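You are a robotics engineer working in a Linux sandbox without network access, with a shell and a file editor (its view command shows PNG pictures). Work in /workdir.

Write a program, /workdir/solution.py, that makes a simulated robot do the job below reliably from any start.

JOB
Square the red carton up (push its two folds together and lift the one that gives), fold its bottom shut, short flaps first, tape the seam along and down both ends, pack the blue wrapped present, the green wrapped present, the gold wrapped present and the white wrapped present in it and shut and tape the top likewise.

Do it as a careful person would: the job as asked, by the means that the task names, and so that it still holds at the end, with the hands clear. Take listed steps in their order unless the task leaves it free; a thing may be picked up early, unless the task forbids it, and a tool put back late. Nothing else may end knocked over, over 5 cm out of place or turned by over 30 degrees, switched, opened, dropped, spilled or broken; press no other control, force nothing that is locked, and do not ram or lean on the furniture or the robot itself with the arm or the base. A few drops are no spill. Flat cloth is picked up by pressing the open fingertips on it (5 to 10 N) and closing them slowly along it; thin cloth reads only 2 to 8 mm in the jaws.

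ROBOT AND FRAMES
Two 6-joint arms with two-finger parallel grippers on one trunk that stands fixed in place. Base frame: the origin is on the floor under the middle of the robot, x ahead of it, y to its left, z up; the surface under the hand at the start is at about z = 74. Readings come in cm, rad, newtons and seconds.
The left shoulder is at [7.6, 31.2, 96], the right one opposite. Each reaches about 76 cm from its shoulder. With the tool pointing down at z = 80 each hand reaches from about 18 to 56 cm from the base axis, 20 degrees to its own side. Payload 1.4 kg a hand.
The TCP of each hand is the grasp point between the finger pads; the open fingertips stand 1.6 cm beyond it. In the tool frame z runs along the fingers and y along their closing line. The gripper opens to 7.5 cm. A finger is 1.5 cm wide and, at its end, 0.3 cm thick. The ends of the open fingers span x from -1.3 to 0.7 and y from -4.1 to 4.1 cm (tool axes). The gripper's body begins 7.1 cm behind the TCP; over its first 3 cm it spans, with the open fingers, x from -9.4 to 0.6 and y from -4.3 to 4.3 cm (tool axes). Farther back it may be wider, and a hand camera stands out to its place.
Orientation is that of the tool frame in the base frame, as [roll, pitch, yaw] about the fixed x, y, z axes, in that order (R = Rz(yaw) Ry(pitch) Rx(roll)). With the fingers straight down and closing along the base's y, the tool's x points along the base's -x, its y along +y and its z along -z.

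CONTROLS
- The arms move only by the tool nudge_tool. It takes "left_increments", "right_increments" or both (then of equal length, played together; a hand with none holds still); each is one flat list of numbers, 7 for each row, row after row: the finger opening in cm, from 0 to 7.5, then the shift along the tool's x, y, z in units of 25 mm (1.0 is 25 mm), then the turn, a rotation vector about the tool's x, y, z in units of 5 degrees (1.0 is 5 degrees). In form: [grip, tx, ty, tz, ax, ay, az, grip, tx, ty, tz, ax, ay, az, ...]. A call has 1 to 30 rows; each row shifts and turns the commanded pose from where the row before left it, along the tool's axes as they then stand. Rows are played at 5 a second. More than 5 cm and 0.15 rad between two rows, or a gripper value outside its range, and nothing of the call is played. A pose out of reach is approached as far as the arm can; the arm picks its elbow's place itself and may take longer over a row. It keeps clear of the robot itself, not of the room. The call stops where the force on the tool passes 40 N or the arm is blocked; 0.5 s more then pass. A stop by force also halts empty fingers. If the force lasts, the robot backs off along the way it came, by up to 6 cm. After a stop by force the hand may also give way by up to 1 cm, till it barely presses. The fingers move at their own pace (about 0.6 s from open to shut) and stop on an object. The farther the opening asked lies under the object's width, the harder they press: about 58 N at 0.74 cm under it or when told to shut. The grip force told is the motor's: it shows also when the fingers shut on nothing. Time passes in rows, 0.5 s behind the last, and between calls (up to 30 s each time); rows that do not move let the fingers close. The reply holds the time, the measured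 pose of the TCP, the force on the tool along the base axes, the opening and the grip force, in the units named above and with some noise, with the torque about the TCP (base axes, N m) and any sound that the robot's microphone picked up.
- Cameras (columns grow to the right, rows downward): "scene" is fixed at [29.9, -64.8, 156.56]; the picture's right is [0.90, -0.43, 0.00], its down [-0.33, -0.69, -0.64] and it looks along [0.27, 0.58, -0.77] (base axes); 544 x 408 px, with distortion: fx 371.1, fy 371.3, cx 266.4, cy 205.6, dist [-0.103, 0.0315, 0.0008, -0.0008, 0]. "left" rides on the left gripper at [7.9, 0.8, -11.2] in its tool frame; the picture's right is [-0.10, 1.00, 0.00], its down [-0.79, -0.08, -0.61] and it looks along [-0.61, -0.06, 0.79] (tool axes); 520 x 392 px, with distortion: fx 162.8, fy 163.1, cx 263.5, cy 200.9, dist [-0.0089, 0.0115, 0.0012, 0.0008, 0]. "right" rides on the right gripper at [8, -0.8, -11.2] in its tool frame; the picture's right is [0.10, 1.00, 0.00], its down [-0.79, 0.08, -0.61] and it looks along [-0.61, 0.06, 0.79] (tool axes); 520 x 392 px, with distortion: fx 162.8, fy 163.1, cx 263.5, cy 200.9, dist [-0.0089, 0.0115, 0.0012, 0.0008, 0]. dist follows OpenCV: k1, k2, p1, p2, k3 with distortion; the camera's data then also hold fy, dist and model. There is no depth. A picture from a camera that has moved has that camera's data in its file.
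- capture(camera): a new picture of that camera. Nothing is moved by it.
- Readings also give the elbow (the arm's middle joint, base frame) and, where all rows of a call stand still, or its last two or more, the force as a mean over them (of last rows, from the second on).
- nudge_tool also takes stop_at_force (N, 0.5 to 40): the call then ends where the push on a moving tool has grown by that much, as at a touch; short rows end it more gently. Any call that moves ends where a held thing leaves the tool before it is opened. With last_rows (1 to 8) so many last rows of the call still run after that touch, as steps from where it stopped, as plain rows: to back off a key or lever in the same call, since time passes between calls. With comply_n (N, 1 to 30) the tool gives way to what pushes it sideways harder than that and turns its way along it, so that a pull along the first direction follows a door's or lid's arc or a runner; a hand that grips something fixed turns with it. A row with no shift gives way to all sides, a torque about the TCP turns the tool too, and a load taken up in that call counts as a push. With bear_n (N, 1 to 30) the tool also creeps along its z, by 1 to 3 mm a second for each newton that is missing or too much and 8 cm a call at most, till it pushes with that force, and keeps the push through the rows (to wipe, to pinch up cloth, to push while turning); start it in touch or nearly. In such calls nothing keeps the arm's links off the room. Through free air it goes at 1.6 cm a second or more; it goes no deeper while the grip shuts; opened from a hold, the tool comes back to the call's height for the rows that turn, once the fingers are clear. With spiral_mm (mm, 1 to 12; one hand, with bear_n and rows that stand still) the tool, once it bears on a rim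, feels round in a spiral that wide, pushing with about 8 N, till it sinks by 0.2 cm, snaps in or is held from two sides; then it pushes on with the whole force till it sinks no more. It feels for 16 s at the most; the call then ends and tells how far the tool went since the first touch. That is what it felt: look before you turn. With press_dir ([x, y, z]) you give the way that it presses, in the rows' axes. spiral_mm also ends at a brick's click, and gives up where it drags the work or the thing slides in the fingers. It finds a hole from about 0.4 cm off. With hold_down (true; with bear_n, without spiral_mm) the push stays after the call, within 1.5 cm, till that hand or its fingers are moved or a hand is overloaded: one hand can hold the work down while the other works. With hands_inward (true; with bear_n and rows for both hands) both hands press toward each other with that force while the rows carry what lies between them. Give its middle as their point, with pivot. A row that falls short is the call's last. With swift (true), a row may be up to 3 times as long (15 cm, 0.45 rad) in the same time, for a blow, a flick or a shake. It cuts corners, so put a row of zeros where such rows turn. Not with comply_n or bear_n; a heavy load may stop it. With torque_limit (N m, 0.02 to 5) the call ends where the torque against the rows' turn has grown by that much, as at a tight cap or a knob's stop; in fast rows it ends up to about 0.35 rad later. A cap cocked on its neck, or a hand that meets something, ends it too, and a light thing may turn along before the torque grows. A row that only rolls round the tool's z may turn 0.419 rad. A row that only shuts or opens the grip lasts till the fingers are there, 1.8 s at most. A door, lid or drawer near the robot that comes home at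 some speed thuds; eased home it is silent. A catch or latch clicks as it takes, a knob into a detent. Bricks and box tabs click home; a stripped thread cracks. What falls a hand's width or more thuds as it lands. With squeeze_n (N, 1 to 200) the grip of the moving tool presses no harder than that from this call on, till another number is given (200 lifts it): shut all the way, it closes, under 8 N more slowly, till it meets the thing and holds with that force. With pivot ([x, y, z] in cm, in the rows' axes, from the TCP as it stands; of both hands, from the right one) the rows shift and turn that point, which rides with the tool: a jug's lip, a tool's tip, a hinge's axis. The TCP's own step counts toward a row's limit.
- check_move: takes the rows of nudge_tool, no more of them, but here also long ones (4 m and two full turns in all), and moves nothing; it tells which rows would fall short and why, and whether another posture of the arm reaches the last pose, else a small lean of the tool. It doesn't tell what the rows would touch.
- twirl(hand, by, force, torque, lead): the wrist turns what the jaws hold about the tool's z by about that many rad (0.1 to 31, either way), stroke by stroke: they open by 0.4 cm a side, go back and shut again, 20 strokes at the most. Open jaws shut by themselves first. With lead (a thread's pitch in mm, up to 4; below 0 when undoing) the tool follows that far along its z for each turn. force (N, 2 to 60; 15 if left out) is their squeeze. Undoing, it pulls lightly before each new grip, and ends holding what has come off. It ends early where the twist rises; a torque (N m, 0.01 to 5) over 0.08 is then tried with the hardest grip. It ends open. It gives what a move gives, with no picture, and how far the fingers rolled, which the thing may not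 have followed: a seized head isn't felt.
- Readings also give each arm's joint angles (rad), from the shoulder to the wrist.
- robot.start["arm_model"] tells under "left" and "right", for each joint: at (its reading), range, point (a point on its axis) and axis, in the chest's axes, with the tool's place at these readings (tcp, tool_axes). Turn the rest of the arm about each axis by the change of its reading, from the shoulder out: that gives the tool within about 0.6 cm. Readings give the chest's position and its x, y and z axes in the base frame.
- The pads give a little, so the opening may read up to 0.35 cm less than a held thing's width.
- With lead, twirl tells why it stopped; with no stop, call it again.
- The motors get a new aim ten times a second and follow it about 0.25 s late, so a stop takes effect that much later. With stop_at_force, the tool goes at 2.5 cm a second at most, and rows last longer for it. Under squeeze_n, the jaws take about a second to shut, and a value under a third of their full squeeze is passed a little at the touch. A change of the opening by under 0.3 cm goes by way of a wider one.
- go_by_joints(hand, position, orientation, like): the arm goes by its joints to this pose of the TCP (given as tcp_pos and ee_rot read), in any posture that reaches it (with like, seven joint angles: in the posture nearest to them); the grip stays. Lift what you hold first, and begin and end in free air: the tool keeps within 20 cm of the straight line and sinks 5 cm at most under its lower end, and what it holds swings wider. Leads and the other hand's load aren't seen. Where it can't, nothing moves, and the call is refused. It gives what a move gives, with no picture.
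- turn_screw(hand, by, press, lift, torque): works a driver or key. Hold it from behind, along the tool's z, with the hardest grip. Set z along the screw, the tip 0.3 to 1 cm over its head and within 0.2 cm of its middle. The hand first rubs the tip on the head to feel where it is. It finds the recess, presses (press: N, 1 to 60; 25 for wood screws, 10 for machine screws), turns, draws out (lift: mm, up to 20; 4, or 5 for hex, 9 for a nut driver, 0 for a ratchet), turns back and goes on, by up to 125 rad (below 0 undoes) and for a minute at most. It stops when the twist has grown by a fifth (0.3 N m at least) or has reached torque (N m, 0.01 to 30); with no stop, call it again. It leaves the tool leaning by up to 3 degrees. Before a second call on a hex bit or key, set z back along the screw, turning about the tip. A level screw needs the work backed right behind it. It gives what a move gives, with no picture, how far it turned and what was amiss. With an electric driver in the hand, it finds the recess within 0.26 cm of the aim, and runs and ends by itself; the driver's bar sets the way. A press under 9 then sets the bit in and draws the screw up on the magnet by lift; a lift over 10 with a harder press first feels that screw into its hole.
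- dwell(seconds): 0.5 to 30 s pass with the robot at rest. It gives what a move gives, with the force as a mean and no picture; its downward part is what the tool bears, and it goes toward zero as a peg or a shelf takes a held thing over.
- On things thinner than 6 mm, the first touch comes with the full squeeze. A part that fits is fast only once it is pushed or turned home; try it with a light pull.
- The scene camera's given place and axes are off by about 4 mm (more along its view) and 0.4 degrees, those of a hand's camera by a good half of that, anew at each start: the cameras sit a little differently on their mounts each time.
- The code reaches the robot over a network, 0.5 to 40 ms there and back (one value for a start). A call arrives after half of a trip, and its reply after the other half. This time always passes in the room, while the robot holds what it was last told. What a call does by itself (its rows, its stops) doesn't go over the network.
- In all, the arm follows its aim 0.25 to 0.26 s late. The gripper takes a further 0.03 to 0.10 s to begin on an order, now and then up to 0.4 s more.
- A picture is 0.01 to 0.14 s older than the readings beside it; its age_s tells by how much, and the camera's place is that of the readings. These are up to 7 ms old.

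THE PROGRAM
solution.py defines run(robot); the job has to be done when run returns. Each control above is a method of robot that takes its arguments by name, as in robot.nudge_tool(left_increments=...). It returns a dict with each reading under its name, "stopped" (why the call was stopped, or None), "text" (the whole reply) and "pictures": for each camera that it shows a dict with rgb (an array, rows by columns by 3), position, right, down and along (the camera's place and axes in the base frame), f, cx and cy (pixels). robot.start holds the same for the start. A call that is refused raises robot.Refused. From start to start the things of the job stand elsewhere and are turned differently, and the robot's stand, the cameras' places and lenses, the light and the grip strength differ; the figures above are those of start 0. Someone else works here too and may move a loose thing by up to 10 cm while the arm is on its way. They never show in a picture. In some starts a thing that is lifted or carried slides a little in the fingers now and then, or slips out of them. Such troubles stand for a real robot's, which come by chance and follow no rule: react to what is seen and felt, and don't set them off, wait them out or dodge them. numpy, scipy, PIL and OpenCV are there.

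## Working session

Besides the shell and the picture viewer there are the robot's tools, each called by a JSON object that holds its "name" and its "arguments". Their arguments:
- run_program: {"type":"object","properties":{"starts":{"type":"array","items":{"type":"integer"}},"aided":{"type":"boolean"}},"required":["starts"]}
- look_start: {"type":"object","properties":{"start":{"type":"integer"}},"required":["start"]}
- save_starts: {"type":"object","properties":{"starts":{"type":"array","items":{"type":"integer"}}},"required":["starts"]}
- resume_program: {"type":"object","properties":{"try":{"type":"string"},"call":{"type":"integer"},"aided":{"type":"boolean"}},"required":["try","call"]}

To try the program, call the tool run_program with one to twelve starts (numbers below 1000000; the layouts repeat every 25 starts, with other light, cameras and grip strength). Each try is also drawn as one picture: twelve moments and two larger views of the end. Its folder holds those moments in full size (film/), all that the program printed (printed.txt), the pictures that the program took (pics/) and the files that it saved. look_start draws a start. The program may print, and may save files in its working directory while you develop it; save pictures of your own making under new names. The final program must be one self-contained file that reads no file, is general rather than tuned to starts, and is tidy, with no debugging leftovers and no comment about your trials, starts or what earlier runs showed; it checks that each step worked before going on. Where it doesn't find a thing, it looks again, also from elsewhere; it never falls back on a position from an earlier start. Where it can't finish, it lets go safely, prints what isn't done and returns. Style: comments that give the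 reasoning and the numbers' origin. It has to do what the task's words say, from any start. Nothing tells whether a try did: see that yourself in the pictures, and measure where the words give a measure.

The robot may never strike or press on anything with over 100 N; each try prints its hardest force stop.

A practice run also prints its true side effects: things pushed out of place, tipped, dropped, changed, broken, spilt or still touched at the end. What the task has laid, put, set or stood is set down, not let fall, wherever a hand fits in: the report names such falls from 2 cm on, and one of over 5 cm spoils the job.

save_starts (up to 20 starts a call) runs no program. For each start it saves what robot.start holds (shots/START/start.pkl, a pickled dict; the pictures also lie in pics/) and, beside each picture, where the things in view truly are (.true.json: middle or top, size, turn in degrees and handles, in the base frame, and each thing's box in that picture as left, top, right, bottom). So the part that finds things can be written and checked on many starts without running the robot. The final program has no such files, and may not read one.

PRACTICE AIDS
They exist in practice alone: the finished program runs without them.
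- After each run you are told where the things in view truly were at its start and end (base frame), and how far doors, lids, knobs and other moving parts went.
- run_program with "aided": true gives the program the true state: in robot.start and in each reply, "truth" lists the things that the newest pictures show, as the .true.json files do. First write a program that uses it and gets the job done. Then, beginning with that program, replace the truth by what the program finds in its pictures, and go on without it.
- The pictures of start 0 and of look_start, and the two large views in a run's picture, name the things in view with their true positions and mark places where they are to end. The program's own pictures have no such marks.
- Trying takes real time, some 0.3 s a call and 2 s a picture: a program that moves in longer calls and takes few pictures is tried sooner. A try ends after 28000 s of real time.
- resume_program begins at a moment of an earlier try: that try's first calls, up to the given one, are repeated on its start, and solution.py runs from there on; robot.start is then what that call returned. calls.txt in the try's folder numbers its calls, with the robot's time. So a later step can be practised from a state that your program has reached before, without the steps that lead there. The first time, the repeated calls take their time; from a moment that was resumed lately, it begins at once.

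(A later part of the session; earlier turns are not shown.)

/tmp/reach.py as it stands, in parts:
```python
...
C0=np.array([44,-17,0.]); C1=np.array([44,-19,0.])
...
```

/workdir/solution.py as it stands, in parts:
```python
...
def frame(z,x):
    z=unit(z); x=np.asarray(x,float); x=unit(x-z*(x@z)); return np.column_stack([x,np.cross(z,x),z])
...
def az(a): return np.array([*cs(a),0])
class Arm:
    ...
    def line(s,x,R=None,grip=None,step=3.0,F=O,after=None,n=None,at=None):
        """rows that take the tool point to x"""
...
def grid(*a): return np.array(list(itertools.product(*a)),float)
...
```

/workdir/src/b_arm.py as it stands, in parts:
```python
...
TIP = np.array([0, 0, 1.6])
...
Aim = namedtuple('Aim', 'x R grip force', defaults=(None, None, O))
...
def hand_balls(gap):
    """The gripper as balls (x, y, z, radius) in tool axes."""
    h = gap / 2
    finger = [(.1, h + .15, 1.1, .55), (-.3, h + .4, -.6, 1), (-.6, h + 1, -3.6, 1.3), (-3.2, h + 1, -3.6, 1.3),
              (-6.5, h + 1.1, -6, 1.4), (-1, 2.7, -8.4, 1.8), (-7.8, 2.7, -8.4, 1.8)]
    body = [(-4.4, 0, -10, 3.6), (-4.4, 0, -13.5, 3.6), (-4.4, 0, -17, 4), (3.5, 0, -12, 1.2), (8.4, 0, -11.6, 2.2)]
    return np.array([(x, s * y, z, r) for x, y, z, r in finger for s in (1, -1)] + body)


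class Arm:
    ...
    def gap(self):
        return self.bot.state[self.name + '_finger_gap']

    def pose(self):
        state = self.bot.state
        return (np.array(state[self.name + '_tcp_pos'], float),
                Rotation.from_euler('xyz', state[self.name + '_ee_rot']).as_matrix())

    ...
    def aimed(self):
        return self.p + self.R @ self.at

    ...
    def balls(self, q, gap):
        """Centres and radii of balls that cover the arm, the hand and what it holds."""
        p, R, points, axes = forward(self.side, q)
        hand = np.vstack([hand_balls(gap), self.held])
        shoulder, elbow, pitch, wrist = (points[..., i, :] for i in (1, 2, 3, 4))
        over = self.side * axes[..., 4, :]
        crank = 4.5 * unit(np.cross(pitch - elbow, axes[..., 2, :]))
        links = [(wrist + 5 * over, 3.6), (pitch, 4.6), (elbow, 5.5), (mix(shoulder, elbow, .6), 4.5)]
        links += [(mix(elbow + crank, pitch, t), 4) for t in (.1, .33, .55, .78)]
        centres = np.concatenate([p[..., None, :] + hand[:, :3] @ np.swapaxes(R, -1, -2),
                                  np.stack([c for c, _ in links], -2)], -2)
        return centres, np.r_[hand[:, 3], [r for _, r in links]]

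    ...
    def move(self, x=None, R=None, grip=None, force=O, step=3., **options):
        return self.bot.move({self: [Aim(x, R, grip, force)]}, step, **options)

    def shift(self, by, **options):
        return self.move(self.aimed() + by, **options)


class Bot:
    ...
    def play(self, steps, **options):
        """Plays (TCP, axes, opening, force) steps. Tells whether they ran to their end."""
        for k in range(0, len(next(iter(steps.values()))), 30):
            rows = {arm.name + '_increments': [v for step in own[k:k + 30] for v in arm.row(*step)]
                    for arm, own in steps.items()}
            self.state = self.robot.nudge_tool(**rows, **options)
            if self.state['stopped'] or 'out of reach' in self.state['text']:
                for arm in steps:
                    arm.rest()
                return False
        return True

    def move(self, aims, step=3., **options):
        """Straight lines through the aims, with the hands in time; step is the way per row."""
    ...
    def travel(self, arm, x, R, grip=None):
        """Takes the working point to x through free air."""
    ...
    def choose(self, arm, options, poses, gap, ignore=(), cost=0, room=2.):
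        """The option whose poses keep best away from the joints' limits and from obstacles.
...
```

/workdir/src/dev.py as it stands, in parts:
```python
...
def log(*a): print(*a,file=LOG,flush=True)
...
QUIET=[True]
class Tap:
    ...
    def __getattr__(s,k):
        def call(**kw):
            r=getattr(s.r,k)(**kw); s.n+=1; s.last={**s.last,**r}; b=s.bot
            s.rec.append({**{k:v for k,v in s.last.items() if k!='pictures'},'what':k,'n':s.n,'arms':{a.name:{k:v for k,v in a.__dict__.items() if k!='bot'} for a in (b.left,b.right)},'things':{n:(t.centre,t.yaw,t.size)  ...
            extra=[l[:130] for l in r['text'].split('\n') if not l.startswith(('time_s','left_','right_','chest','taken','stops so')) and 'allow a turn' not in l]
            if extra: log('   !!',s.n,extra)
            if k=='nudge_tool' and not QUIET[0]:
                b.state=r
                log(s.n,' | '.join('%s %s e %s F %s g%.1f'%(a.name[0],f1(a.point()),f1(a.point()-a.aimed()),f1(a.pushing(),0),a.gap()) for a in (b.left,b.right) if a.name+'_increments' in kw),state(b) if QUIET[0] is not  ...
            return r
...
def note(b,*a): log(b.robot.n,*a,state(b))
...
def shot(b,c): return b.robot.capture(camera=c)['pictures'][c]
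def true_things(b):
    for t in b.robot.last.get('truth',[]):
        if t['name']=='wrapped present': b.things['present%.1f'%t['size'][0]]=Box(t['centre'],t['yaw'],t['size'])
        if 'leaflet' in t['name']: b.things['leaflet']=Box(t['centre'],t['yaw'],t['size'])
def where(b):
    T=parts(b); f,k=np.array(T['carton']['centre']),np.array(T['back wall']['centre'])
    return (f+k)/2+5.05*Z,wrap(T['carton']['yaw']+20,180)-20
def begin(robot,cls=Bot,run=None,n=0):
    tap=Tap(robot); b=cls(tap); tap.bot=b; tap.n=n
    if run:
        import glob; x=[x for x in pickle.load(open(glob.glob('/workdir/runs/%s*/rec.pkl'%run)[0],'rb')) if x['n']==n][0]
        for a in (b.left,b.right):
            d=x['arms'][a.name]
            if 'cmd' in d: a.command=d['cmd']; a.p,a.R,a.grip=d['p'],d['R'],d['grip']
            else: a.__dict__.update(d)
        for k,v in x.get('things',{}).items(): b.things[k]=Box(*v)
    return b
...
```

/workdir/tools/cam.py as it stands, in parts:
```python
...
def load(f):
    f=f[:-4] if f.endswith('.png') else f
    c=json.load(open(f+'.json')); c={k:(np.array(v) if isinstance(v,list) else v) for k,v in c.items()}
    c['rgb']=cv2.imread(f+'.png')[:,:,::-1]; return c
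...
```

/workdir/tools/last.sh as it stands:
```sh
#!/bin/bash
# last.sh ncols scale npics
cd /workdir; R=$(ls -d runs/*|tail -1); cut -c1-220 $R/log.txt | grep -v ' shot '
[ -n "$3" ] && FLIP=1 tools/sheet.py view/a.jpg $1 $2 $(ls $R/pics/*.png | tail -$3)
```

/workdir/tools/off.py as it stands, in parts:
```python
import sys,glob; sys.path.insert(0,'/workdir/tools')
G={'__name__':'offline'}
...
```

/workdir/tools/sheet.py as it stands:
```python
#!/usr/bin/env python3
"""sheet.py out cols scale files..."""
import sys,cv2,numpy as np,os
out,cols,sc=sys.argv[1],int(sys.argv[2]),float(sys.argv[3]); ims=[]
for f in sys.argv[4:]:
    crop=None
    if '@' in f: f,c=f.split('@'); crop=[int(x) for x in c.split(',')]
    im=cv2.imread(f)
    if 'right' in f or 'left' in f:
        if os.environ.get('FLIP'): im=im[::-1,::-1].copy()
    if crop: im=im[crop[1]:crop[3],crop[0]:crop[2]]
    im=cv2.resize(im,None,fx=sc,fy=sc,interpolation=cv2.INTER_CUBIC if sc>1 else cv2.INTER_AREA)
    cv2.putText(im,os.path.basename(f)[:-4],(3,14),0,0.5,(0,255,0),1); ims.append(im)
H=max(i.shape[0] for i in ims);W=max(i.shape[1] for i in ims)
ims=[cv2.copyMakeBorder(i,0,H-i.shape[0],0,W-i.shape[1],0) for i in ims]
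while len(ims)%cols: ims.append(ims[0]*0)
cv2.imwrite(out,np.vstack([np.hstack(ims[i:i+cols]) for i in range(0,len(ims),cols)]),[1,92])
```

View /workdir/view/a.jpg

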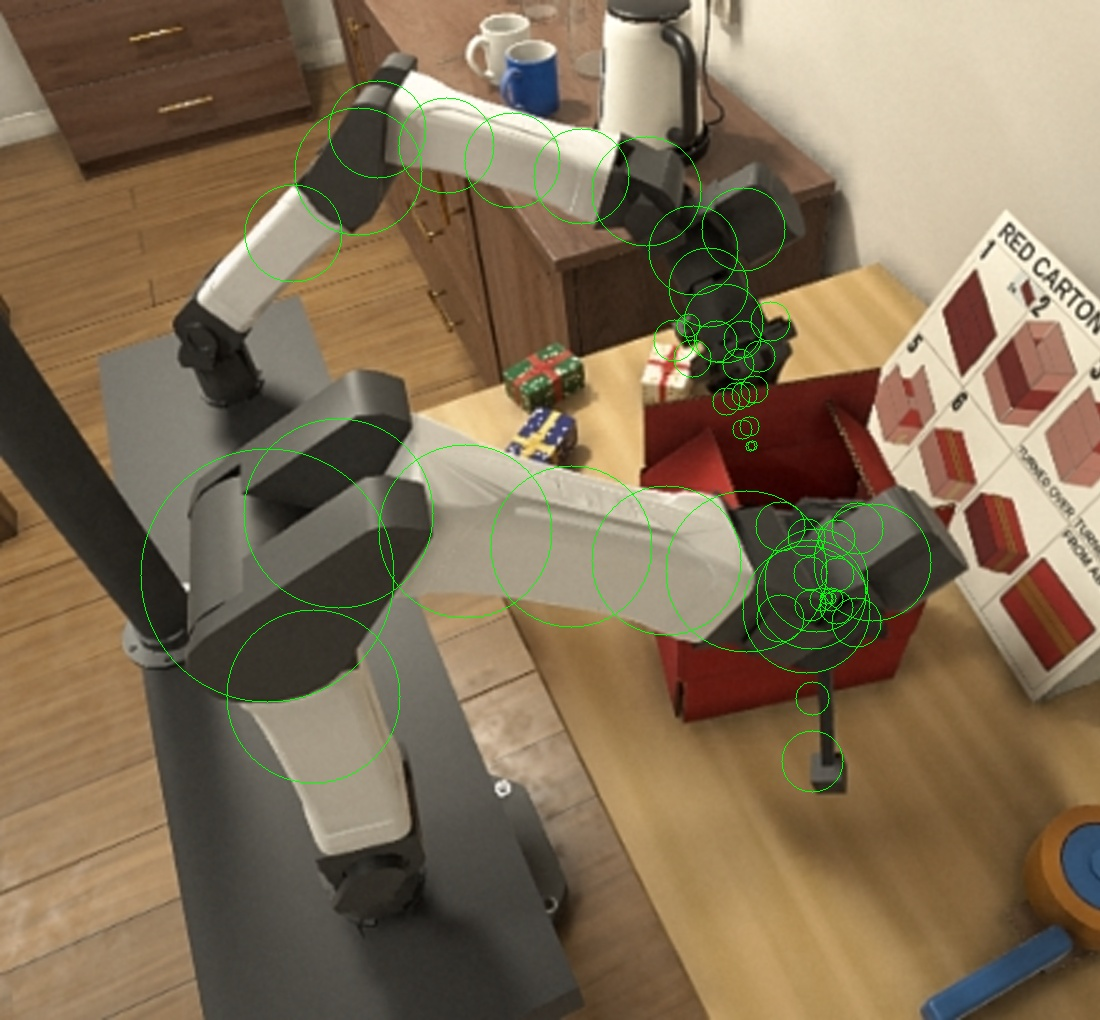

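```bash
cd /workdir; sed -i 's/(wrist + 5 \* over, 3.6)/(wrist + 5.8 * over, 4)/; s/(8.4, 0, -11.6, 2.2)/(8.6, 0, -11.8, 2)/' src/b_arm.py
cat > tools/dry.py <<'E'
#!/usr/bin/env python3
"""dry.py : plays solution.py on ideal arms, with the world frozen"""
import sys,os,pickle,numpy as np,runpy,glob,time
sys.path.insert(0,'/workdir/tools'); from off import Rotation as Rot
os.makedirs('/tmp/dry',exist_ok=True); os.chdir('/tmp/dry')
M=runpy.run_path('/workdir/solution.py'); run,n=M['RESUME']
if run:
    rec=pickle.load(open(glob.glob('/workdir/runs/%s*/rec.pkl'%run)[0],'rb')); x=[x for x in rec if x['n']==n][0]
    tr={}
    for y in rec:
        if y['n']<=n: tr.update({t['name']+str(t.get('size')):t for t in y.get('truth',[])})
else:
    import json; k=sys.argv[1]; x=pickle.load(open('/workdir/shots/%s/start.pkl'%k,'rb')); tr={}
    for f in glob.glob('/workdir/shots/%s/pics/*.true.json'%k): tr.update({t['name']+str(t.get('size')):t for t in json.load(open(f))['things']})
class Fake:
    Refused=RuntimeError
    def __init__(s):
        s.start={k:v for k,v in x.items() if k not in('arms','what','n')}; s.start['truth']=list(tr.values()); s.r=dict(s.start,text='',stopped=None); s.t=0
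        s.cmd={h:(x['arms'][h].get('cmd') or x['arms'][h]['command']) if run else (np.array(x[h+'_tcp_pos']),Rot.from_euler('xyz',x[h+'_ee_rot']).as_matrix()) for h in ('left','right')}
    def capture(s,camera): return dict(s.r,pictures={camera:{}})
    def dwell(s,seconds): return s.r
    def nudge_tool(s,**k):
        s.r=dict(s.r)
        for h in s.cmd:
            if h+'_increments' not in k: continue
            p,R=s.cmd[h]
            for row in np.reshape(k[h+'_increments'],(-1,7)): p=p+R@row[1:4]*2.5; R=R@Rot.from_rotvec(row[4:]*np.radians(5)).as_matrix()
            s.cmd[h]=(p,R); s.r.update({h+'_tcp_pos':p,h+'_ee_rot':Rot.from_matrix(R).as_euler('xyz'),h+'_finger_gap':row[0]})
        s.t+=.5+.2*len(list(k.values())[0])/7
        return s.r
try: f=Fake(); t0=time.time(); M['run'](f); print('dry ok sim %.0f cpu %.1f'%(f.t,time.time()-t0))
except Exception as e:
    import traceback; print(''.join('  line %d %s\n'%(f.lineno,f.line[:140]) for f in traceback.extract_tb(e.__traceback__) if f.filename.endswith('solution.py') and f.name not in('play','row','move','shift','run')),repr(e)); sys.exit(1)
E
cat > tools/mk.sh <<'E'
cd /workdir; cat src/[a-z]_*.py src/dev.py src/exp.py > solution.py; tools/dry.py $1; grep -E 'pick' /tmp/dry/log.txt
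E
cat > src/exp.py <<'E'
RESUME=('019',45)
def pick(b,arm,G,poses,gap,ignore=(),cost=0,room=2.):
    g,s=b.choose(arm,G,poses,gap,ignore,cost,room); log('pick',arm.name,'%.2f'%s,g); return poses(g)
def carton(b,C,yaw,top): b.things['carton']=Box([*C[:2],(74+top)/2],yaw,[22.7,16.7,top-74])
def swivel(b,a,C0,y0,C1,y1):
    def poses(g):
        out=[]
        for t in [-1]+list(np.linspace(0,1,10))+[2]:
            y=mix(y0,y1,t); n=az(y); z=-Z*col(cos(g[1]))+az(y+90)*col(sin(g[1]))
            out.append((mix(C0,C1,t)-8.17*n+col(g[0])*az(y+90)+Z*(5.9+4*abs(t-np.clip(t,0,1))),frame(z,np.cross(n*col(g[2]),z))))
        return out
    G=grid((-6,-3,0,3,6),range(-50,51,10),(1,-1)); a.at=TIP
    P=pick(b,a,G,poses,5,('carton',),abs(G[:,0])*.005)
    b.travel(a,*P[0],5); a.move(*P[1],step=1); a.move(grip=0); note(b)
    b.move({a:P[2:-1]},1.5); a.move(grip=4); a.move(*P[-1],step=1.5); note(b)
def shut(b,C,yaw):
    A,B=b.right,b.left; s,l=az(yaw),az(yaw+90)
    def on(out,half,drop,th,r,along,off,M,R,g):
        d=-out*sin(th)+Z*cos(th); nr=out*cos(th)+Z*sin(th)
        return Aim(C+half*out-drop*Z+r*d+off*nr+along,R,g,-nr*M*100/r*np.clip(th/15,0,1))
    def run(spec,ths): return b.move({a:[f(t) for t in ths] for a,f in spec.items()},.6)
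    A.at=TIP-3.9*Y; B.at=TIP
    far=lambda th:on(s,11.17,.35,th,5.2,-1.5*l,.45,.19,aim(yaw+mix(70,80,th/80),mix(32,52,th/80)),7.5)
    near=lambda th:on(-s,11.17,.35,th,5.2,4*l,.6,.19,aim(yaw-25,mix(15,25,th/80)),0)
    b.travel(A,far(-30).x+6*Z,far(-30).R,7.5); b.travel(B,near(-30).x,near(-30).R,0); A.move(*far(-30),step=1.5); QUIET[0]=False
    run({A:far,B:near},[-15,0,15,30,45]); run({A:far,B:near},[60,75,88,98])
    shot(b,'scene')
    A.at=TIP; A.move(C-.8*l-1.3*Z,force=-2.6*Z,step=.5)
    A.move(force=-5*Z,step=.5)
    B.shift(-5*s+4*Z,step=1.5)
    left=lambda th:on(l,8.17,0,th,5.6,-3.2*s,.6,.27,aim(yaw-45,mix(20,40,th/80)),0)
    B.move(C-16*s+14*l+7*Z,left(-30).R); B.move(*left(-30)); run({B:left},[-15,0,15,30,45]); shot(b,'scene')
    A.shift(-9*A.R[:,2]+3*Z,step=1.5)
    run({B:left},[60,75,90])
    right=lambda th:on(-l,8.17,0,th,5.8,5*s,.6,.27,aim(yaw+70,mix(20,32,th/80)),0)
    A.move(right(-30).x+6*Z,right(-30).R,0); A.move(*right(-30)); run({A:right},[-15,0,15,30,45]); run({A:right},[60,75,90])
    b.move({a:[Aim(None,force=-8*Z)] for a in (A,B)}); shot(b,'scene')
    x=B.aimed(); R0=B.R; R1=R0@rot(Z,15); R1=R1 if R1[2,1]<0 else R0@rot(Z,-15)
    B.move(x,R1,force=-8*Z,step=1)
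    b.play({B:[(x-R1@(TIP+g/2*Y),R1,g,-8*Z) for g in np.linspace(.75,7.5,10)]}); B.at=TIP+3.75*Y
    B.move(x,R0,force=-8*Z,step=1); B.at=TIP; B.move(force=-18*Z,step=1)
    A.shift(-8*l+6*Z); shot(b,'left'); shot(b,'right'); shot(b,'scene')
def experiment(b):
    L,R=b.left,b.right; true_things(b); C,yaw=where(b); carton(b,C,yaw,100.3)
    b.travel(L,np.array([36,12,102.]),aim(-45,30))
    swivel(b,R,C,yaw-90,np.array([44,-18,92.2]),yaw-180); shot(b,'scene')
    C,yaw=where(b); log(C,yaw)
    if abs(yaw)>45: C,yaw=np.array([44,-18,92.2]),-10
    carton(b,C,yaw,100.3)
    shut(b,C,yaw)
E
sh tools/mk.sh; grep -v '|' /tmp/dry/log.txt | head -5
```

```text
dry ok sim 65 cpu 3.1
pick right 0.20 [ -3. -50.   1.]
   !! 46 ['']
pick right 0.20 [ -3. -50.   1.]
   !! 47 ['']
   !! 48 ['']
   !! 49 ['']
```

```bash
cd /workdir; sed -i 's/swivel(b,R,C,yaw-90,np.array(\[44,-18,92.2\]),yaw-180)/swivel(b,R,C,yaw+90,np.array([44,-18,92.2]),-100)/' src/exp.py; sed -i "s/if not l.startswith/if l and not l.startswith/" src/dev.py; sh tools/mk.sh
```

```text
dry ok sim 65 cpu 3.2
pick right 0.30 [ 0. 40. -1.]
```

{"name": "resume_program", "arguments": {"try": "019_start21", "call": 45, "aided": true}}

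```text
start 21: the program ran to its end; ended at 145 s after 37 calls; force stops 0; side effects: none; picture: runs/023_start21/film.png
truly, at the start (base frame, cm): red carton middle [41.6, -10.3, 74.2], turned -83.0 degrees; wrapped present middle [34.5, 11.7, 75.9], turned 43.0 degrees; red carton inside top [37.2, -10.9, 82.3], turned -83.0 degrees; wrapped present middle [40.6, 25.3, 76.0], turned 15.0 degrees; wrapped present middle [54.5, 6.0, 75.7], turned -2.0 degrees; wrapped present middle [54.7, 18.6, 76.0], turned 50.0 degrees; red carton left bottom flap middle [32.5, -8.4, 74.8], turned to 0.0 degrees (shut 90.0, open 0.0); red carton front bottom flap middle [32.5, -11.5, 74.2], turned to 0.0 degrees (shut 90.0, open 0.0); red carton left wall middle [41.2, -7.3, 74.8], turned to 2.0 degrees (shut 90.0, open 0.0); red carton back bottom flap middle [34.5, -27.3, 75.1], turned to 0.0 degrees (shut 90.0, open 0.0); red carton back wall middle [43.6, -26.2, 75.1], turned to 178.0 degrees (shut 90.0, open 0.0); red carton left top flap middle [49.9, -6.3, 74.8], turned to 0.0 degrees (shut 90.0, open 0.0); red carton front top flap middle [50.6, -9.2, 74.2], turned to 0.0 degrees (shut 90.0, open 0.0); red carton back top flap middle [52.6, -25.1, 75.1], turned to 0.0 degrees (shut 90.0, open 0.0)
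truly, at the end (base frame, cm): red carton middle [36.1, -16.1, 87.1], turned -176.0 degrees; red carton inside top [36.6, -24.3, 91.6], turned -176.0 degrees; wrapped present middle [40.6, 25.3, 76.0], turned 15.0 degrees; wrapped present middle [55.2, 9.7, 75.7], turned -16.0 degrees; wrapped present middle [54.7, 18.6, 76.0], turned 50.0 degrees; red carton left bottom flap middle [44.1, -23.0, 95.9], turned to 1.3 degrees (shut 90.0, open 0.0); red carton front top flap middle [36.1, -16.2, 78.0], turned to 0.9 degrees (shut 90.0, open 0.0); red carton left wall middle [44.2, -23.0, 87.1], turned to 63.9 degrees (shut 90.0, open 0.0); red carton back bottom flap middle [30.1, -31.4, 96.3], turned to -1.3 degrees (shut 90.0, open 0.0); red carton front bottom flap middle [36.1, -16.1, 96.3], turned to -0.0 degrees (shut 90.0, open 0.0); red carton right top flap middle [21.9, -24.5, 78.4], turned to -0.0 degrees (shut 90.0, open 0.0); red carton left top flap middle [44.3, -23.1, 78.4], turned to -1.3 degrees (shut 90.0, open 0.0); red carton back wall middle [30.1, -31.3, 87.1], turned to 116.1 degrees (shut 90.0, open 0.0); red carton right wall middle [21.9, -24.5, 87.1], turned to 63.9 degrees (shut 90.0, open 0.0); red carton right bottom flap middle [22.2, -24.6, 95.9], turned to 4.0 degrees (shut 90.0, open 0.0); red carton back top flap middle [30.1, -31.3, 78.0], turned to 0.8 degrees (shut 90.0, open 0.0)
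truly, parts that move: red carton left bottom flap turns from 90 (shut) to 0 (open) degrees: 0 at the start, -3.7 to 9.5 on the way, 1.3 at the end; red carton front bottom flap turns from 90 (shut) to 0 (open) degrees: 0 at the start, -3.6 to 5.1 on the way, -0 at the end; red carton left wall turns from 90 (shut) to 0 (open) degrees: 2 at the start, 2 to 87.5 on the way, 63.9 at the end; red carton back bottom flap turns from 90 (shut) to 0 (open) degrees: 0 at the start, -10.4 to 0 on the way, -1.3 at the end; red carton back wall turns from 90 (shut) to 0 (open) degrees: 178 at the start, 92.5 to 178 on the way, 116.1 at the end; red carton left top flap turns from 90 (shut) to 0 (open) degrees: 0 at the start, -6.7 to 1.2 on the way, -1.3 at the end; red carton front top flap turns from 90 (shut) to 0 (open) degrees: 0 at the start, -0.5 to 10.9 on the way, 0.9 at the end; red carton back top flap turns from 90 (shut) to 0 (open) degrees: 0 at the start, -6.4 to 2.7 on the way, 0.8 at the end
```

```bash
cd /workdir; tools/last.sh 3 1 6
```

```text
pick right 0.30 [ 0. 40. -1.]
49 B 35.6,-14.7,87.1/-101/90 lw87
52 B 46.0,-9.3,87.1/170/90 lw88
[ 44.2  -17.3   92.15] -10.0
57 l 36.6,-12.4,96.6 e -0.5,-0.4,0.7 F 6,-3,-5 g0.0 | r 52.9,-21.1,95.9 e 1.3,-1.0,0.1 F -5,1,-1 g7.5 B 48.8,-11.7,87.1/165/90 bb-5 lb10 lw63 rb15
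58 l 38.0,-14.0,93.3 e -1.0,-1.7,1.7 F 4,-2,-7 g0.0 | r 53.5,-21.7,93.6 e 3.7,-1.9,2.1 F -3,3,-5 g7.5 B 50.5,-13.9,87.1/174/90 bb-10 fb-3 lb7 lw45 rb12
60 r 48.1,-19.3,92.9 e 4.1,-1.2,2.0 F -4,3,-5 g7.5 B 48.1,-13.1,87.1/176/90 bb-9 fb-4 lb7 lw45 rb6
61 r 48.1,-19.3,92.9 e 4.0,-1.2,2.0 F -4,3,-7 g7.5 B 48.1,-13.1,87.1/176/90 bb-9 fb-4 lb7 lw45 rb6
62 l 34.3,-11.1,94.8 e 0.2,0.4,-0.9 F -2,1,2 g0.0 B 45.0,-11.0,87.5/179/91 bb-7 lb6 lw56 rb6
63 l 31.0,-0.9,99.3 e 0.2,-0.1,0.1 F -1,2,1 g0.0 B 43.0,-9.5,87.4/178/91 bb-8 lb5 lw65 rb6
64 l 42.9,-5.5,96.6 e -0.2,-0.0,-0.1 F 1,-1,-0 g0.0 B 42.9,-9.5,87.4/178/91 bb-8 lb5 lw66 rb6
65 l 41.1,-12.2,95.4 e -0.8,-0.0,-1.1 F -1,-2,-2 g0.0 B 43.5,-12.5,87.1/-169/90 bb-7 bt3 lb5 lw51 rb6
67 r 42.2,-23.2,100.7 e -0.0,0.1,-0.3 F -0,-0,1 g7.5 B 38.8,-13.6,87.1/178/90 lw68 rb6
68 l 40.2,-12.4,89.7 e -1.3,1.8,-3.0 F 1,-1,-2 g0.0 B 39.5,-15.1,87.1/174/90 lw68 rb6
69 r 47.0,-29.5,103.0 e -0.1,0.1,0.1 F 0,0,-0 g0.0 B 39.5,-15.1,87.1/174/90 lw68 rb6
70 r 47.1,-29.5,97.0 e -0.0,0.0,0.1 F 0,0,-0 g0.0 B 39.5,-15.1,87.1/174/90 lw68 rb6
71 r 47.9,-22.1,96.5 e -0.4,0.4,-0.2 F 0,2,-3 g0.0 B 39.4,-15.0,87.1/180/90 lw54 rb6
72 r 49.4,-21.2,96.0 e 0.7,-0.7,3.3 F 8,8,-15 g0.0 B 39.6,-14.6,87.1/-173/90 bt-4 fb4 ft10 lt-4 lw50 rb5
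73 l 40.0,-12.0,89.2 e -1.5,2.3,-3.6 F 0,-1,-5 g0.0 | r 49.3,-21.2,95.9 e 0.6,-0.7,3.2 F 8,8,-18 g0.0 B 39.5,-14.6,87.0/-172/90 bt-5 fb5 ft11 lb-4 lt-5 lw49 rb5
75 l 38.7,-10.8,86.4 e -2.8,3.4,-6.3 F -0,-0,-0 g0.0 B 39.6,-14.1,87.1/-175/90 bt-6 ft11 lt-5 lw51 rb5
76 l 36.7,-12.5,86.8 e -2.1,4.3,-6.7 F -0,-1,-0 g7.5 B 40.0,-16.7,87.2/-160/91 bt-6 fb3 ft11 lt-7 lw37 rb4
77 l 38.8,-10.5,86.0 e -2.7,3.7,-6.7 F -0,-0,1 g7.5 B 40.0,-16.5,87.2/-161/91 bt-6 ft10 lt-6 lw38 rb4
78 l 32.3,-7.4,80.4 e -6.1,9.0,-12.4 F 0,0,-1 g7.5 B 39.6,-14.8,87.1/-170/90 bt-6 ft9 lb-4 lt-4 lw47 rb4
79 r 47.2,-28.1,98.5 e -0.1,0.3,-0.3 F -1,-1,1 g0.0 B 36.1,-16.1,87.1/-176/90 lw64 rb4
```

```bash
cd /workdir; python3 - <<'E'
import re
s=open('src/exp.py').read()
s=s.replace("5.2,-1.5*l,.45","5.2,0*l,.45").replace("th,5.2,4*l,.6,.19,aim(yaw-25,mix(15,25,th/80)),0)","th,5.2,0*l,.6,.19,aim(yaw,mix(15,25,th/80)),7.5)").replace("near(-30).R,0)","near(-30).R,7.5)")
s=s.replace("RESUME=('019',45)","RESUME=('023',53)").replace("B.move(C-16*s+14*l+7*Z,left(-30).R)","B.move(C-18*s+14*l+7*Z,left(-30).R,0)")
s=s.replace("run({A:far,B:near},[-15,0,15,30,45]); run({A:far,B:near},[60,75,88,98])","run({A:far,B:near},[-15,0,15]); run({A:far,B:near},[30,45]); run({A:far,B:near},[60,75,88,98])")
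s=s[:s.index("    b.travel(L,np.array([36,12")]+"    shut(b,C,yaw)\n"
open('src/exp.py','w').write(s)
E
sed -n 50,56p runs/023_start21/calls.txt | cut -c1-80; sh tools/mk.sh
```

```text
50 93.0 s nudge_tool
51 93.9 s nudge_tool
52 95.0 s nudge_tool
53 95.0 s capture
54 99.9 s nudge_tool
55 104.1 s nudge_tool
56 105.4 s nudge_tool
dry ok sim 49 cpu 1.4
```

{"name": "resume_program", "arguments": {"try": "023_start21", "call": 53, "aided": true}}

```text
start 21: the program ran to its end; ended at 147 s after 30 calls; force stops 0; side effects: none; picture: runs/024_start21/film.png
truly, at the start (base frame, cm): red carton middle [41.6, -10.3, 74.2], turned -83.0 degrees; wrapped present middle [34.5, 11.7, 75.9], turned 43.0 degrees; red carton inside top [37.2, -10.9, 82.3], turned -83.0 degrees; wrapped present middle [40.6, 25.3, 76.0], turned 15.0 degrees; wrapped present middle [54.5, 6.0, 75.7], turned -2.0 degrees; wrapped present middle [54.7, 18.6, 76.0], turned 50.0 degrees; red carton left bottom flap middle [32.5, -8.4, 74.8], turned to 0.0 degrees (shut 90.0, open 0.0); red carton front bottom flap middle [32.5, -11.5, 74.2], turned to 0.0 degrees (shut 90.0, open 0.0); red carton left wall middle [41.2, -7.3, 74.8], turned to 2.0 degrees (shut 90.0, open 0.0); red carton back bottom flap middle [34.5, -27.3, 75.1], turned to 0.0 degrees (shut 90.0, open 0.0); red carton back wall middle [43.6, -26.2, 75.1], turned to 178.0 degrees (shut 90.0, open 0.0); red carton left top flap middle [49.9, -6.3, 74.8], turned to 0.0 degrees (shut 90.0, open 0.0); red carton front top flap middle [50.6, -9.2, 74.2], turned to 0.0 degrees (shut 90.0, open 0.0); red carton back top flap middle [52.6, -25.1, 75.1], turned to 0.0 degrees (shut 90.0, open 0.0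)
truly, at the end (base frame, cm): red carton middle [34.2, -18.4, 87.1], turned 179.0 degrees; red carton inside top [34.1, -26.6, 91.6], turned 179.0 degrees; wrapped present middle [40.6, 25.3, 76.0], turned 15.0 degrees; wrapped present middle [55.2, 9.7, 75.7], turned -16.0 degrees; wrapped present middle [54.7, 18.6, 76.0], turned 50.0 degrees; red carton left bottom flap middle [43.4, -26.8, 95.4], turned to 29.7 degrees (shut 90.0, open 0.0); red carton front top flap middle [34.2, -18.4, 78.0], turned to 1.0 degrees (shut 90.0, open 0.0); red carton left wall middle [45.4, -26.8, 87.1], turned to 91.1 degrees (shut 90.0, open 0.0); red carton back bottom flap middle [34.2, -34.7, 96.3], turned to 1.0 degrees (shut 90.0, open 0.0); red carton front bottom flap middle [34.2, -18.5, 96.3], turned to 1.5 degrees (shut 90.0, open 0.0); red carton back wall middle [34.2, -34.7, 87.1], turned to 88.9 degrees (shut 90.0, open 0.0); red carton right bottom flap middle [26.4, -26.3, 94.2], turned to 55.0 degrees (shut 90.0, open 0.0); red carton left top flap middle [45.3, -26.8, 78.4], turned to 1.2 degrees (shut 90.0, open 0.0); red carton right top flap middle [23.0, -26.3, 78.4], turned to -0.0 degrees (shut 90.0, open 0.0); red carton right wall middle [23.0, -26.4, 87.1], turned to 91.1 degrees (shut 90.0, open 0.0); red carton back top flap middle [34.2, -34.8, 78.0], turned to -0.2 degrees (shut 90.0, open 0.0)
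truly, parts that move: red carton left bottom flap turns from 90 (shut) to 0 (open) degrees: 0 at the start, 0 to 54.8 on the way, 29.7 at the end; red carton front bottom flap turns from 90 (shut) to 0 (open) degrees: 0 at the start, -0.7 to 4.2 on the way, 1.5 at the end; red carton left wall turns from 90 (shut) to 0 (open) degrees: 2 at the start, 2 to 92.4 on the way, 91.1 at the end; red carton back bottom flap turns from 90 (shut) to 0 (open) degrees: 0 at the start, -5.2 to 4.2 on the way, 1 at the end; red carton back wall turns from 90 (shut) to 0 (open) degrees: 178 at the start, 87.6 to 178 on the way, 88.9 at the end; red carton left top flap turns from 90 (shut) to 0 (open) degrees: 0 at the start, 0 to 1.2 on the way, 1.2 at the end; red carton front top flap turns from 90 (shut) to 0 (open) degrees: 0 at the start, -2.1 to 3.1 on the way, 1 at the end; red carton back top flap turns from 90 (shut) to 0 (open) degrees: 0 at the start, -2.2 to 8.4 on the way, -0.2 at the end
```

```bash
cd /workdir; tools/last.sh 3 1 6
```

```text
57 l 33.4,-15.8,96.8 e -0.6,-0.3,-0.2 F 5,-1,-1 g7.5 | r 53.9,-19.0,96.3 e -0.4,0.1,-0.7 F -4,-1,0 g7.5 B 45.0,-9.6,87.1/170/90 lb13 lw86 rb12
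58 l 35.3,-16.6,95.9 e -1.1,-0.7,0.0 F 6,-1,-4 g7.5 | r 53.1,-19.1,95.9 e 1.2,-0.5,0.1 F -6,-0,-1 g7.5 B 44.6,-9.8,87.1/170/90 lb18 lw88 rb37
59 l 38.0,-16.6,91.4 e -0.4,-0.4,-0.2 F -0,0,-3 g7.5 | r 52.9,-19.1,93.7 e 2.8,-0.7,2.2 F -1,2,-6 g7.5 B 43.3,-9.5,87.1/171/90 lb11 lw88 rb99
61 r 47.7,-18.1,92.9 e 3.6,0.0,2.1 F -4,1,-4 g7.5 B 41.2,-9.4,87.1/171/90 lb17 lw92 rb99
62 r 47.6,-18.2,92.8 e 3.6,-0.1,2.0 F -4,1,-6 g7.5 B 41.2,-9.5,87.1/171/90 lb17 lw92 rb99
63 l 33.4,-15.4,95.0 e 0.0,0.0,-0.7 F -1,1,1 g7.5 B 41.2,-9.5,87.1/171/90 lb17 lw92 rb87
64 l 29.0,-0.6,99.2 e 0.1,-0.2,0.1 F -2,3,1 g0.0 B 41.2,-9.5,87.1/171/90 lb17 lw92 rb55
65 l 42.7,-5.2,96.7 e -0.3,0.2,-0.0 F 2,-3,-2 g0.0 B 41.2,-9.5,87.1/171/90 lb17 lw92 rb55
66 l 41.2,-11.9,95.8 e -0.7,0.3,-0.8 F 1,-4,-4 g0.0 B 40.4,-12.5,87.1/-178/90 bb-5 bt8 lb18 lw84 rb55
68 r 42.2,-23.3,100.6 e 0.0,0.0,-0.4 F -0,-0,1 g7.5 B 35.5,-13.4,87.1/178/90 lb7 lw86 rb55
69 l 40.0,-12.6,89.4 e -1.5,1.6,-3.4 F -0,1,-1 g0.0 B 36.1,-15.1,87.1/174/90 lb7 lw86 rb55
70 r 46.9,-29.2,102.9 e -0.2,0.4,0.1 F -1,-0,1 g0.0 B 36.1,-15.1,87.1/174/90 lb7 lw86 rb55
71 r 47.5,-29.2,99.3 e 0.4,0.4,2.5 F 2,1,-5 g0.0 B 36.0,-15.2,87.4/175/90 lb7 lw87 rb55
72 r 48.9,-22.3,97.8 e 0.6,0.3,1.1 F -0,2,-5 g0.0 B 36.0,-15.1,87.1/175/90 lb9 lw87 rb55
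73 r 50.3,-21.2,96.0 e 1.6,-0.7,3.3 F 4,5,-12 g0.0 B 36.0,-15.2,87.2/177/90 bb-3 lb14 lw85 rb55
74 l 39.5,-11.3,87.9 e -2.0,2.9,-4.8 F 1,-1,-3 g0.0 | r 50.0,-21.1,95.6 e 1.3,-0.6,2.9 F 4,5,-15 g0.0 B 36.4,-15.1,87.5/176/90 bb-3 ft3 lb22 lw85 rb55
76 l 38.7,-10.9,86.6 e -2.7,3.3,-6.1 F 0,-0,-1 g0.0 B 37.7,-14.4,88.3/172/90 bb4 ft3 lb54 lw90 rb55
77 l 37.0,-10.2,86.0 e -1.9,6.6,-7.5 F 0,-4,-1 g7.4 B 35.9,-16.7,87.1/-176/90 bb4 fb4 lb55 lw90 rb55
78 l 40.9,-7.7,86.3 e -0.6,6.5,-6.5 F -2,-3,-0 g7.4 B 35.7,-16.9,87.1/-175/90 bb4 fb4 lb55 lw90 rb55
79 l 32.3,-7.2,80.1 e -6.1,9.2,-12.6 F -1,0,1 g7.5 B 35.7,-16.6,87.1/-175/90 bb4 lb55 lw90 rb55
80 r 47.2,-28.1,98.1 e -0.1,0.2,-0.6 F -2,-1,2 g0.0 B 34.2,-18.4,87.1/179/90 lb30 lw91 rb55
```

```bash
cd /workdir; ls runs/024_start21/pics runs/024_start21/film; tools/sheet.py view/a.jpg 2 3 $(ls runs/024_start21/pics/*scene.png | head -1)@190,90,430,310 $(ls runs/024_start21/film/0[12]*.png | head -1)@190,90,430,310
```

```text
runs/024_start21/film:
00_76s.png
01_86s.png
02_93s.png
03_105s.png
04_112s.png
05_112s.png
06_119s.png
07_124s.png
08_131s.png
09_146s.png
10_147s.png
11_147s.png

runs/024_start21/pics:
071_scene.json
071_scene.png
080_scene.json
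080_scene.png
088_scene.json
088_scene.png
097_scene.json
097_scene.png
104_left.json
104_left.png
105_right.json
105_right.png
106_scene.json
106_scene.png
```

View /workdir/view/a.jpg

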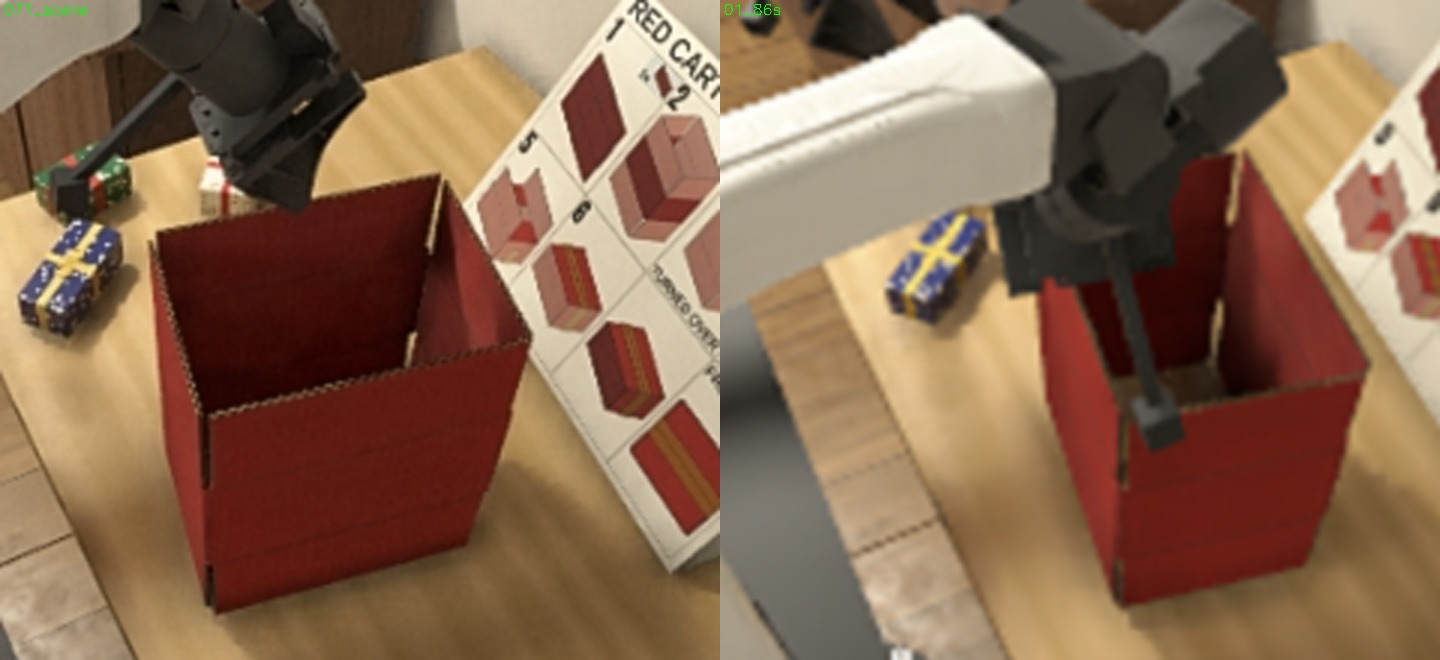

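```bash
cd /workdir; python3 - <<'E'
s=open('src/exp.py').read()
a=s.index("def shut"); z=s.index("    x=B.aimed(); R0")
s=s[:a]+'''def shut(b,C,yaw):
    A,B=b.right,b.left; s,l=az(yaw),az(yaw+90)
    def on(out,half,drop,th,r,along,off,M,R,g):
        d=-out*sin(th)+Z*cos(th); nr=out*cos(th)+Z*sin(th)
        return Aim(C+half*out-drop*Z+r*d+off*nr+along,R,g,-nr*M*100/r*np.clip(th/15+.5,0,1)-Z*np.interp(th,[-5,10,45,70],[0,1.5,1.5,0]))
    def run(spec,ths): return b.move({a:[f(t) for t in ths] for a,f in spec.items()},.6)
    A.at=TIP-3.9*Y; B.at=TIP
    far=lambda th:on(s,11.17,.35,th,mix(6.6,4.2,(th-35)/60),0*l,.45,.2,aim(yaw+mix(70,80,th/80),mix(32,52,th/80)),7.5)
    near=lambda th:on(-s,11.17,.35,th,mix(6.6,5.2,(th-35)/60),0*l,.6,.2,aim(yaw,mix(15,25,th/80)),7.5)
    b.travel(A,far(-25).x+5*Z,far(-30).R,7.5); b.travel(B,C-14.5*s+1*Z,near(-30).R,7.5); b.move({A:[far(-25)],B:[Aim(C-11.7*s+1*Z)]},1); QUIET[0]=False
    stop=lambda th:Aim(C-11.7*s+1*Z,force=s*np.interp(th,[-8,8,45,80],[0,3,2,0]))
    for ths in([-8,0,15],[30,45],[60,75,88,98]): run({A:far,B:stop},ths)
    B.move(*near(-20),step=1.5)
    for ths in([-8,0,15],[30,45],[60,75,88,98]): run({B:near},ths)
    shot(b,'scene')
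    A.at=TIP; A.move(C-.8*l-1.3*Z,force=-2.6*Z,step=.5)
    A.move(force=-5*Z,step=.5)
    B.shift(-5*s+4*Z,step=1.5)
    left=lambda th:on(l,8.17,0,th,mix(6.4,5.6,(th-35)/60),-3.2*s,.6,.28,aim(yaw-45,mix(20,40,th/80)),0)
    B.move(C-18*s+14*l+7*Z,left(-30).R,0); B.move(*left(-25)); run({B:left},[-8,0,15]); run({B:left},[30,45]); shot(b,'scene')
    A.shift(-9*A.R[:,2]+3*Z,step=1.5)
    run({B:left},[60,75,90]); B.move(force=-10*Z)
    right=lambda th:on(-l,8.17,0,th,mix(6.4,5.6,(th-35)/60),3*s,.6,.28,aim(yaw+70,mix(20,32,th/80)),0)
    A.move(right(-30).x+6*Z,right(-30).R,0); A.move(*right(-25)); run({A:right},[-8,0,15,30,45]); run({A:right},[60,75,90])
    b.move({a:[Aim(None,force=-8*Z)] for a in (A,B)}); shot(b,'scene')
'''+s[z:]
open('src/exp.py','w').write(s)
E
sh tools/mk.sh
```

```text
dry ok sim 59 cpu 1.0
```

{"name": "resume_program", "arguments": {"try": "023_start21", "call": 53, "aided": true}}

```text
start 21: the program ran to its end; ended at 156 s after 36 calls; force stops 0; side effects: gift carton left bottom is still touched; picture: runs/025_start21/film.png
truly, at the start (base frame, cm): red carton middle [41.6, -10.3, 74.2], turned -83.0 degrees; wrapped present middle [34.5, 11.7, 75.9], turned 43.0 degrees; red carton inside top [37.2, -10.9, 82.3], turned -83.0 degrees; wrapped present middle [40.6, 25.3, 76.0], turned 15.0 degrees; wrapped present middle [54.5, 6.0, 75.7], turned -2.0 degrees; wrapped present middle [54.7, 18.6, 76.0], turned 50.0 degrees; red carton left bottom flap middle [32.5, -8.4, 74.8], turned to 0.0 degrees (shut 90.0, open 0.0); red carton front bottom flap middle [32.5, -11.5, 74.2], turned to 0.0 degrees (shut 90.0, open 0.0); red carton left wall middle [41.2, -7.3, 74.8], turned to 2.0 degrees (shut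 90.0, open 0.0); red carton back bottom flap middle [34.5, -27.3, 75.1], turned to 0.0 degrees (shut 90.0, open 0.0); red carton back wall middle [43.6, -26.2, 75.1], turned to 178.0 degrees (shut 90.0, open 0.0); red carton left top flap middle [49.9, -6.3, 74.8], turned to 0.0 degrees (shut 90.0, open 0.0); red carton front top flap middle [50.6, -9.2, 74.2], turned to 0.0 degrees (shut 90.0, open 0.0); red carton back top flap middle [52.6, -25.1, 75.1], turned to 0.0 degrees (shut 90.0, open 0.0)
truly, at the end (base frame, cm): red carton middle [32.0, -21.8, 87.1], turned -152.0 degrees; red carton inside top [35.9, -29.0, 91.6], turned -152.0 degrees; wrapped present middle [40.6, 25.3, 76.0], turned 15.0 degrees; wrapped present middle [55.2, 9.7, 75.7], turned -16.0 degrees; wrapped present middle [54.7, 18.6, 76.0], turned 50.0 degrees; red carton back bottom flap middle [38.7, -36.8, 96.3], turned to -1.5 degrees (shut 90.0, open 0.0); red carton left wall middle [45.3, -24.1, 87.1], turned to 86.0 degrees (shut 90.0, open 0.0); red carton front bottom flap middle [32.1, -21.8, 96.3], turned to 0.5 degrees (shut 90.0, open 0.0); red carton front top flap middle [32.2, -22.1, 78.0], turned to 5.0 degrees (shut 90.0, open 0.0); red carton back wall middle [38.7, -36.7, 87.1], turned to 94.0 degrees (shut 90.0, open 0.0); red carton right bottom flap middle [28.4, -33.1, 94.3], turned to 52.7 degrees (shut 90.0, open 0.0); red carton left top flap middle [45.2, -24.1, 78.4], turned to 0.5 degrees (shut 90.0, open 0.0); red carton right wall middle [25.5, -34.5, 87.1], turned to 86.0 degrees (shut 90.0, open 0.0); red carton back top flap middle [38.7, -36.6, 78.0], turned to 1.5 degrees (shut 90.0, open 0.0); red carton right top flap middle [25.5, -34.5, 78.4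], turned to -0.0 degrees (shut 90.0, open 0.0); blue tape gun middle [54.7, -54.3, 76.9], turned -2.0 degrees
truly, parts that move: red carton left bottom flap turns from 90 (shut) to 0 (open) degrees: 0 at the start, 0 to 42.3 on the way, 23.2 at the end; red carton front bottom flap turns from 90 (shut) to 0 (open) degrees: 0 at the start, -2.1 to 1.9 on the way, 0.5 at the end; red carton left wall turns from 90 (shut) to 0 (open) degrees: 2 at the start, 2 to 92.8 on the way, 86 at the end; red carton back bottom flap turns from 90 (shut) to 0 (open) degrees: 0 at the start, -5.8 to 0.3 on the way, -1.5 at the end; red carton back wall turns from 90 (shut) to 0 (open) degrees: 178 at the start, 87.2 to 178 on the way, 94 at the end; red carton left top flap turns from 90 (shut) to 0 (open) degrees: 0 at the start, 0 to 1.2 on the way, 0.5 at the end; red carton front top flap turns from 90 (shut) to 0 (open) degrees: 0 at the start, -2.1 to 17.2 on the way, 5 at the end; red carton back top flap turns from 90 (shut) to 0 (open) degrees: 0 at the start, -0.9 to 6.8 on the way, 1.5 at the end
```

```bash
cd /workdir; tools/last.sh 3 1 6
```

```text
57 l 32.7,-15.3,93.2 e -0.0,-0.0,0.1 F 3,-1,0 g7.5 | r 53.7,-19.0,97.4 e -0.3,-0.0,-0.9 F -4,-1,-1 g7.5 B 45.1,-9.4,87.1/169/90 lb15 lw88 rb4
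58 l 32.4,-15.4,93.2 e -0.2,-0.1,0.1 F 3,-1,-0 g7.5 | r 52.4,-19.0,96.7 e 1.2,-0.5,0.2 F -5,-0,-3 g7.5 B 44.5,-9.4,87.1/170/90 lb22 lw90 rb4
59 l 32.3,-15.4,93.2 e -0.3,-0.1,0.0 F 2,-0,-0 g7.5 | r 53.9,-19.1,93.6 e 2.9,-0.6,1.9 F -2,1,-6 g7.5 B 44.5,-9.4,87.1/170/90 lb16 lw90
60 l 30.5,-14.9,97.2 e 0.1,-0.0,-0.6 F -2,1,1 g7.5 B 44.5,-9.4,87.1/170/90 lb16 lw90
61 l 34.0,-15.5,98.0 e -0.3,0.0,-0.3 F 4,-0,-2 g7.5 B 44.4,-9.5,87.1/170/90 lb16 lw89 rb13
62 l 36.6,-16.5,96.6 e -0.6,-0.4,-0.2 F 4,-0,-4 g7.5 B 44.4,-9.8,87.1/172/90 lb16 lw88 rb43
63 l 37.9,-16.8,92.0 e -0.5,-0.6,0.4 F 1,-0,-5 g7.5 B 44.4,-9.7,87.1/172/90 lb16 lw88 rb95
65 r 47.7,-18.1,92.9 e 3.6,0.0,2.1 F -4,1,-4 g7.5 B 41.2,-9.8,87.1/172/90 lb21 lw92 rb95
66 r 47.7,-18.1,92.8 e 3.6,-0.1,1.9 F -4,1,-6 g7.5 B 41.2,-9.8,87.1/172/90 lb21 lw92 rb95
67 l 33.3,-15.6,95.3 e -0.1,-0.2,-0.4 F -1,0,0 g7.5 B 41.2,-9.8,87.1/172/90 lb21 lw92 rb53
68 l 28.7,-0.4,99.5 e -0.2,-0.1,0.3 F 2,-3,-2 g0.0 B 41.2,-9.7,87.1/172/90 lb21 lw93 rb53
69 l 43.0,-5.6,97.5 e -0.1,-0.1,-0.2 F -1,1,1 g0.0 B 41.2,-9.7,87.1/172/90 lb21 lw93 rb53
70 l 41.2,-10.4,97.9 e -1.1,-0.7,-0.6 F -1,-2,-2 g0.0 B 41.0,-10.8,87.1/177/90 lb21 lw88 rb53
71 l 39.8,-11.6,93.0 e -2.0,1.0,-4.0 F -1,-2,-0 g0.0 B 40.8,-12.3,87.2/-178/90 bb-5 bt7 lb22 lw84 rb53
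73 r 42.3,-23.1,100.6 e 0.1,0.2,-0.4 F -1,-0,2 g7.5 B 35.3,-13.5,87.1/179/90 lb9 lw86 rb53
74 l 40.1,-12.5,89.6 e -1.3,1.8,-3.1 F 0,-0,-2 g0.0 B 36.0,-15.1,87.1/176/90 lb9 lw86 rb53
75 l 38.0,-9.9,85.3 e -3.5,4.4,-7.4 F 0,-0,-1 g0.0 B 36.0,-15.3,87.1/176/90 lb9 lw86 rb53
76 r 44.9,-29.3,103.3 e -0.2,0.2,-0.1 F -1,-0,0 g0.0 B 36.0,-15.3,87.1/176/90 lb9 lw86 rb53
77 r 45.9,-29.1,99.6 e 0.7,0.0,1.9 F -0,1,-4 g0.0 B 36.5,-15.0,87.5/176/90 lb10 lw86 rb53
78 r 48.8,-22.8,99.3 e 2.4,-0.9,2.3 F -2,4,-8 g0.0 B 36.2,-15.0,87.0/-161/89 bb-6 ft12 lb14 lw83 rb53
79 r 51.0,-21.2,98.8 e 4.3,-0.9,6.1 F 1,3,-14 g0.0 B 37.2,-14.8,87.7/-155/89 bb-4 ft17 lb21 lw84 rb53
80 l 38.2,-9.7,85.2 e -3.3,4.6,-7.5 F -0,-1,1 g0.0 | r 51.1,-21.4,98.4 e 4.4,-1.1,5.7 F 0,3,-16 g0.0 B 37.6,-14.9,88.0/-154/90 bb-4 ft16 lb26 lw84 rb53
82 l 37.6,-10.3,85.5 e -3.9,4.0,-7.3 F 1,-0,1 g0.0 B 38.7,-14.5,88.7/-155/90 bb-4 ft14 lb42 lw84 rb53
83 l 36.5,-10.6,85.7 e -2.3,6.3,-7.7 F 0,-3,-0 g7.5 B 36.8,-17.0,89.0/-148/90 bt3 ft5 lb42 lw88 rb53
84 l 38.5,-10.4,85.8 e -3.0,3.9,-6.9 F 0,-1,0 g7.5 B 36.2,-17.0,88.9/-148/90 ft6 lb42 lw90 rb53
85 l 31.9,-7.5,80.5 e -6.5,8.9,-12.2 F 0,-0,-2 g7.5 B 36.2,-16.9,88.9/-148/90 bt3 ft6 lb42 lw90 rb53
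86 r 45.4,-27.9,98.9 e 0.1,0.2,0.1 F -2,-1,0 g0.0 B 32.0,-21.8,87.1/-152/90 ft5 lb23 lw86 rb53
```

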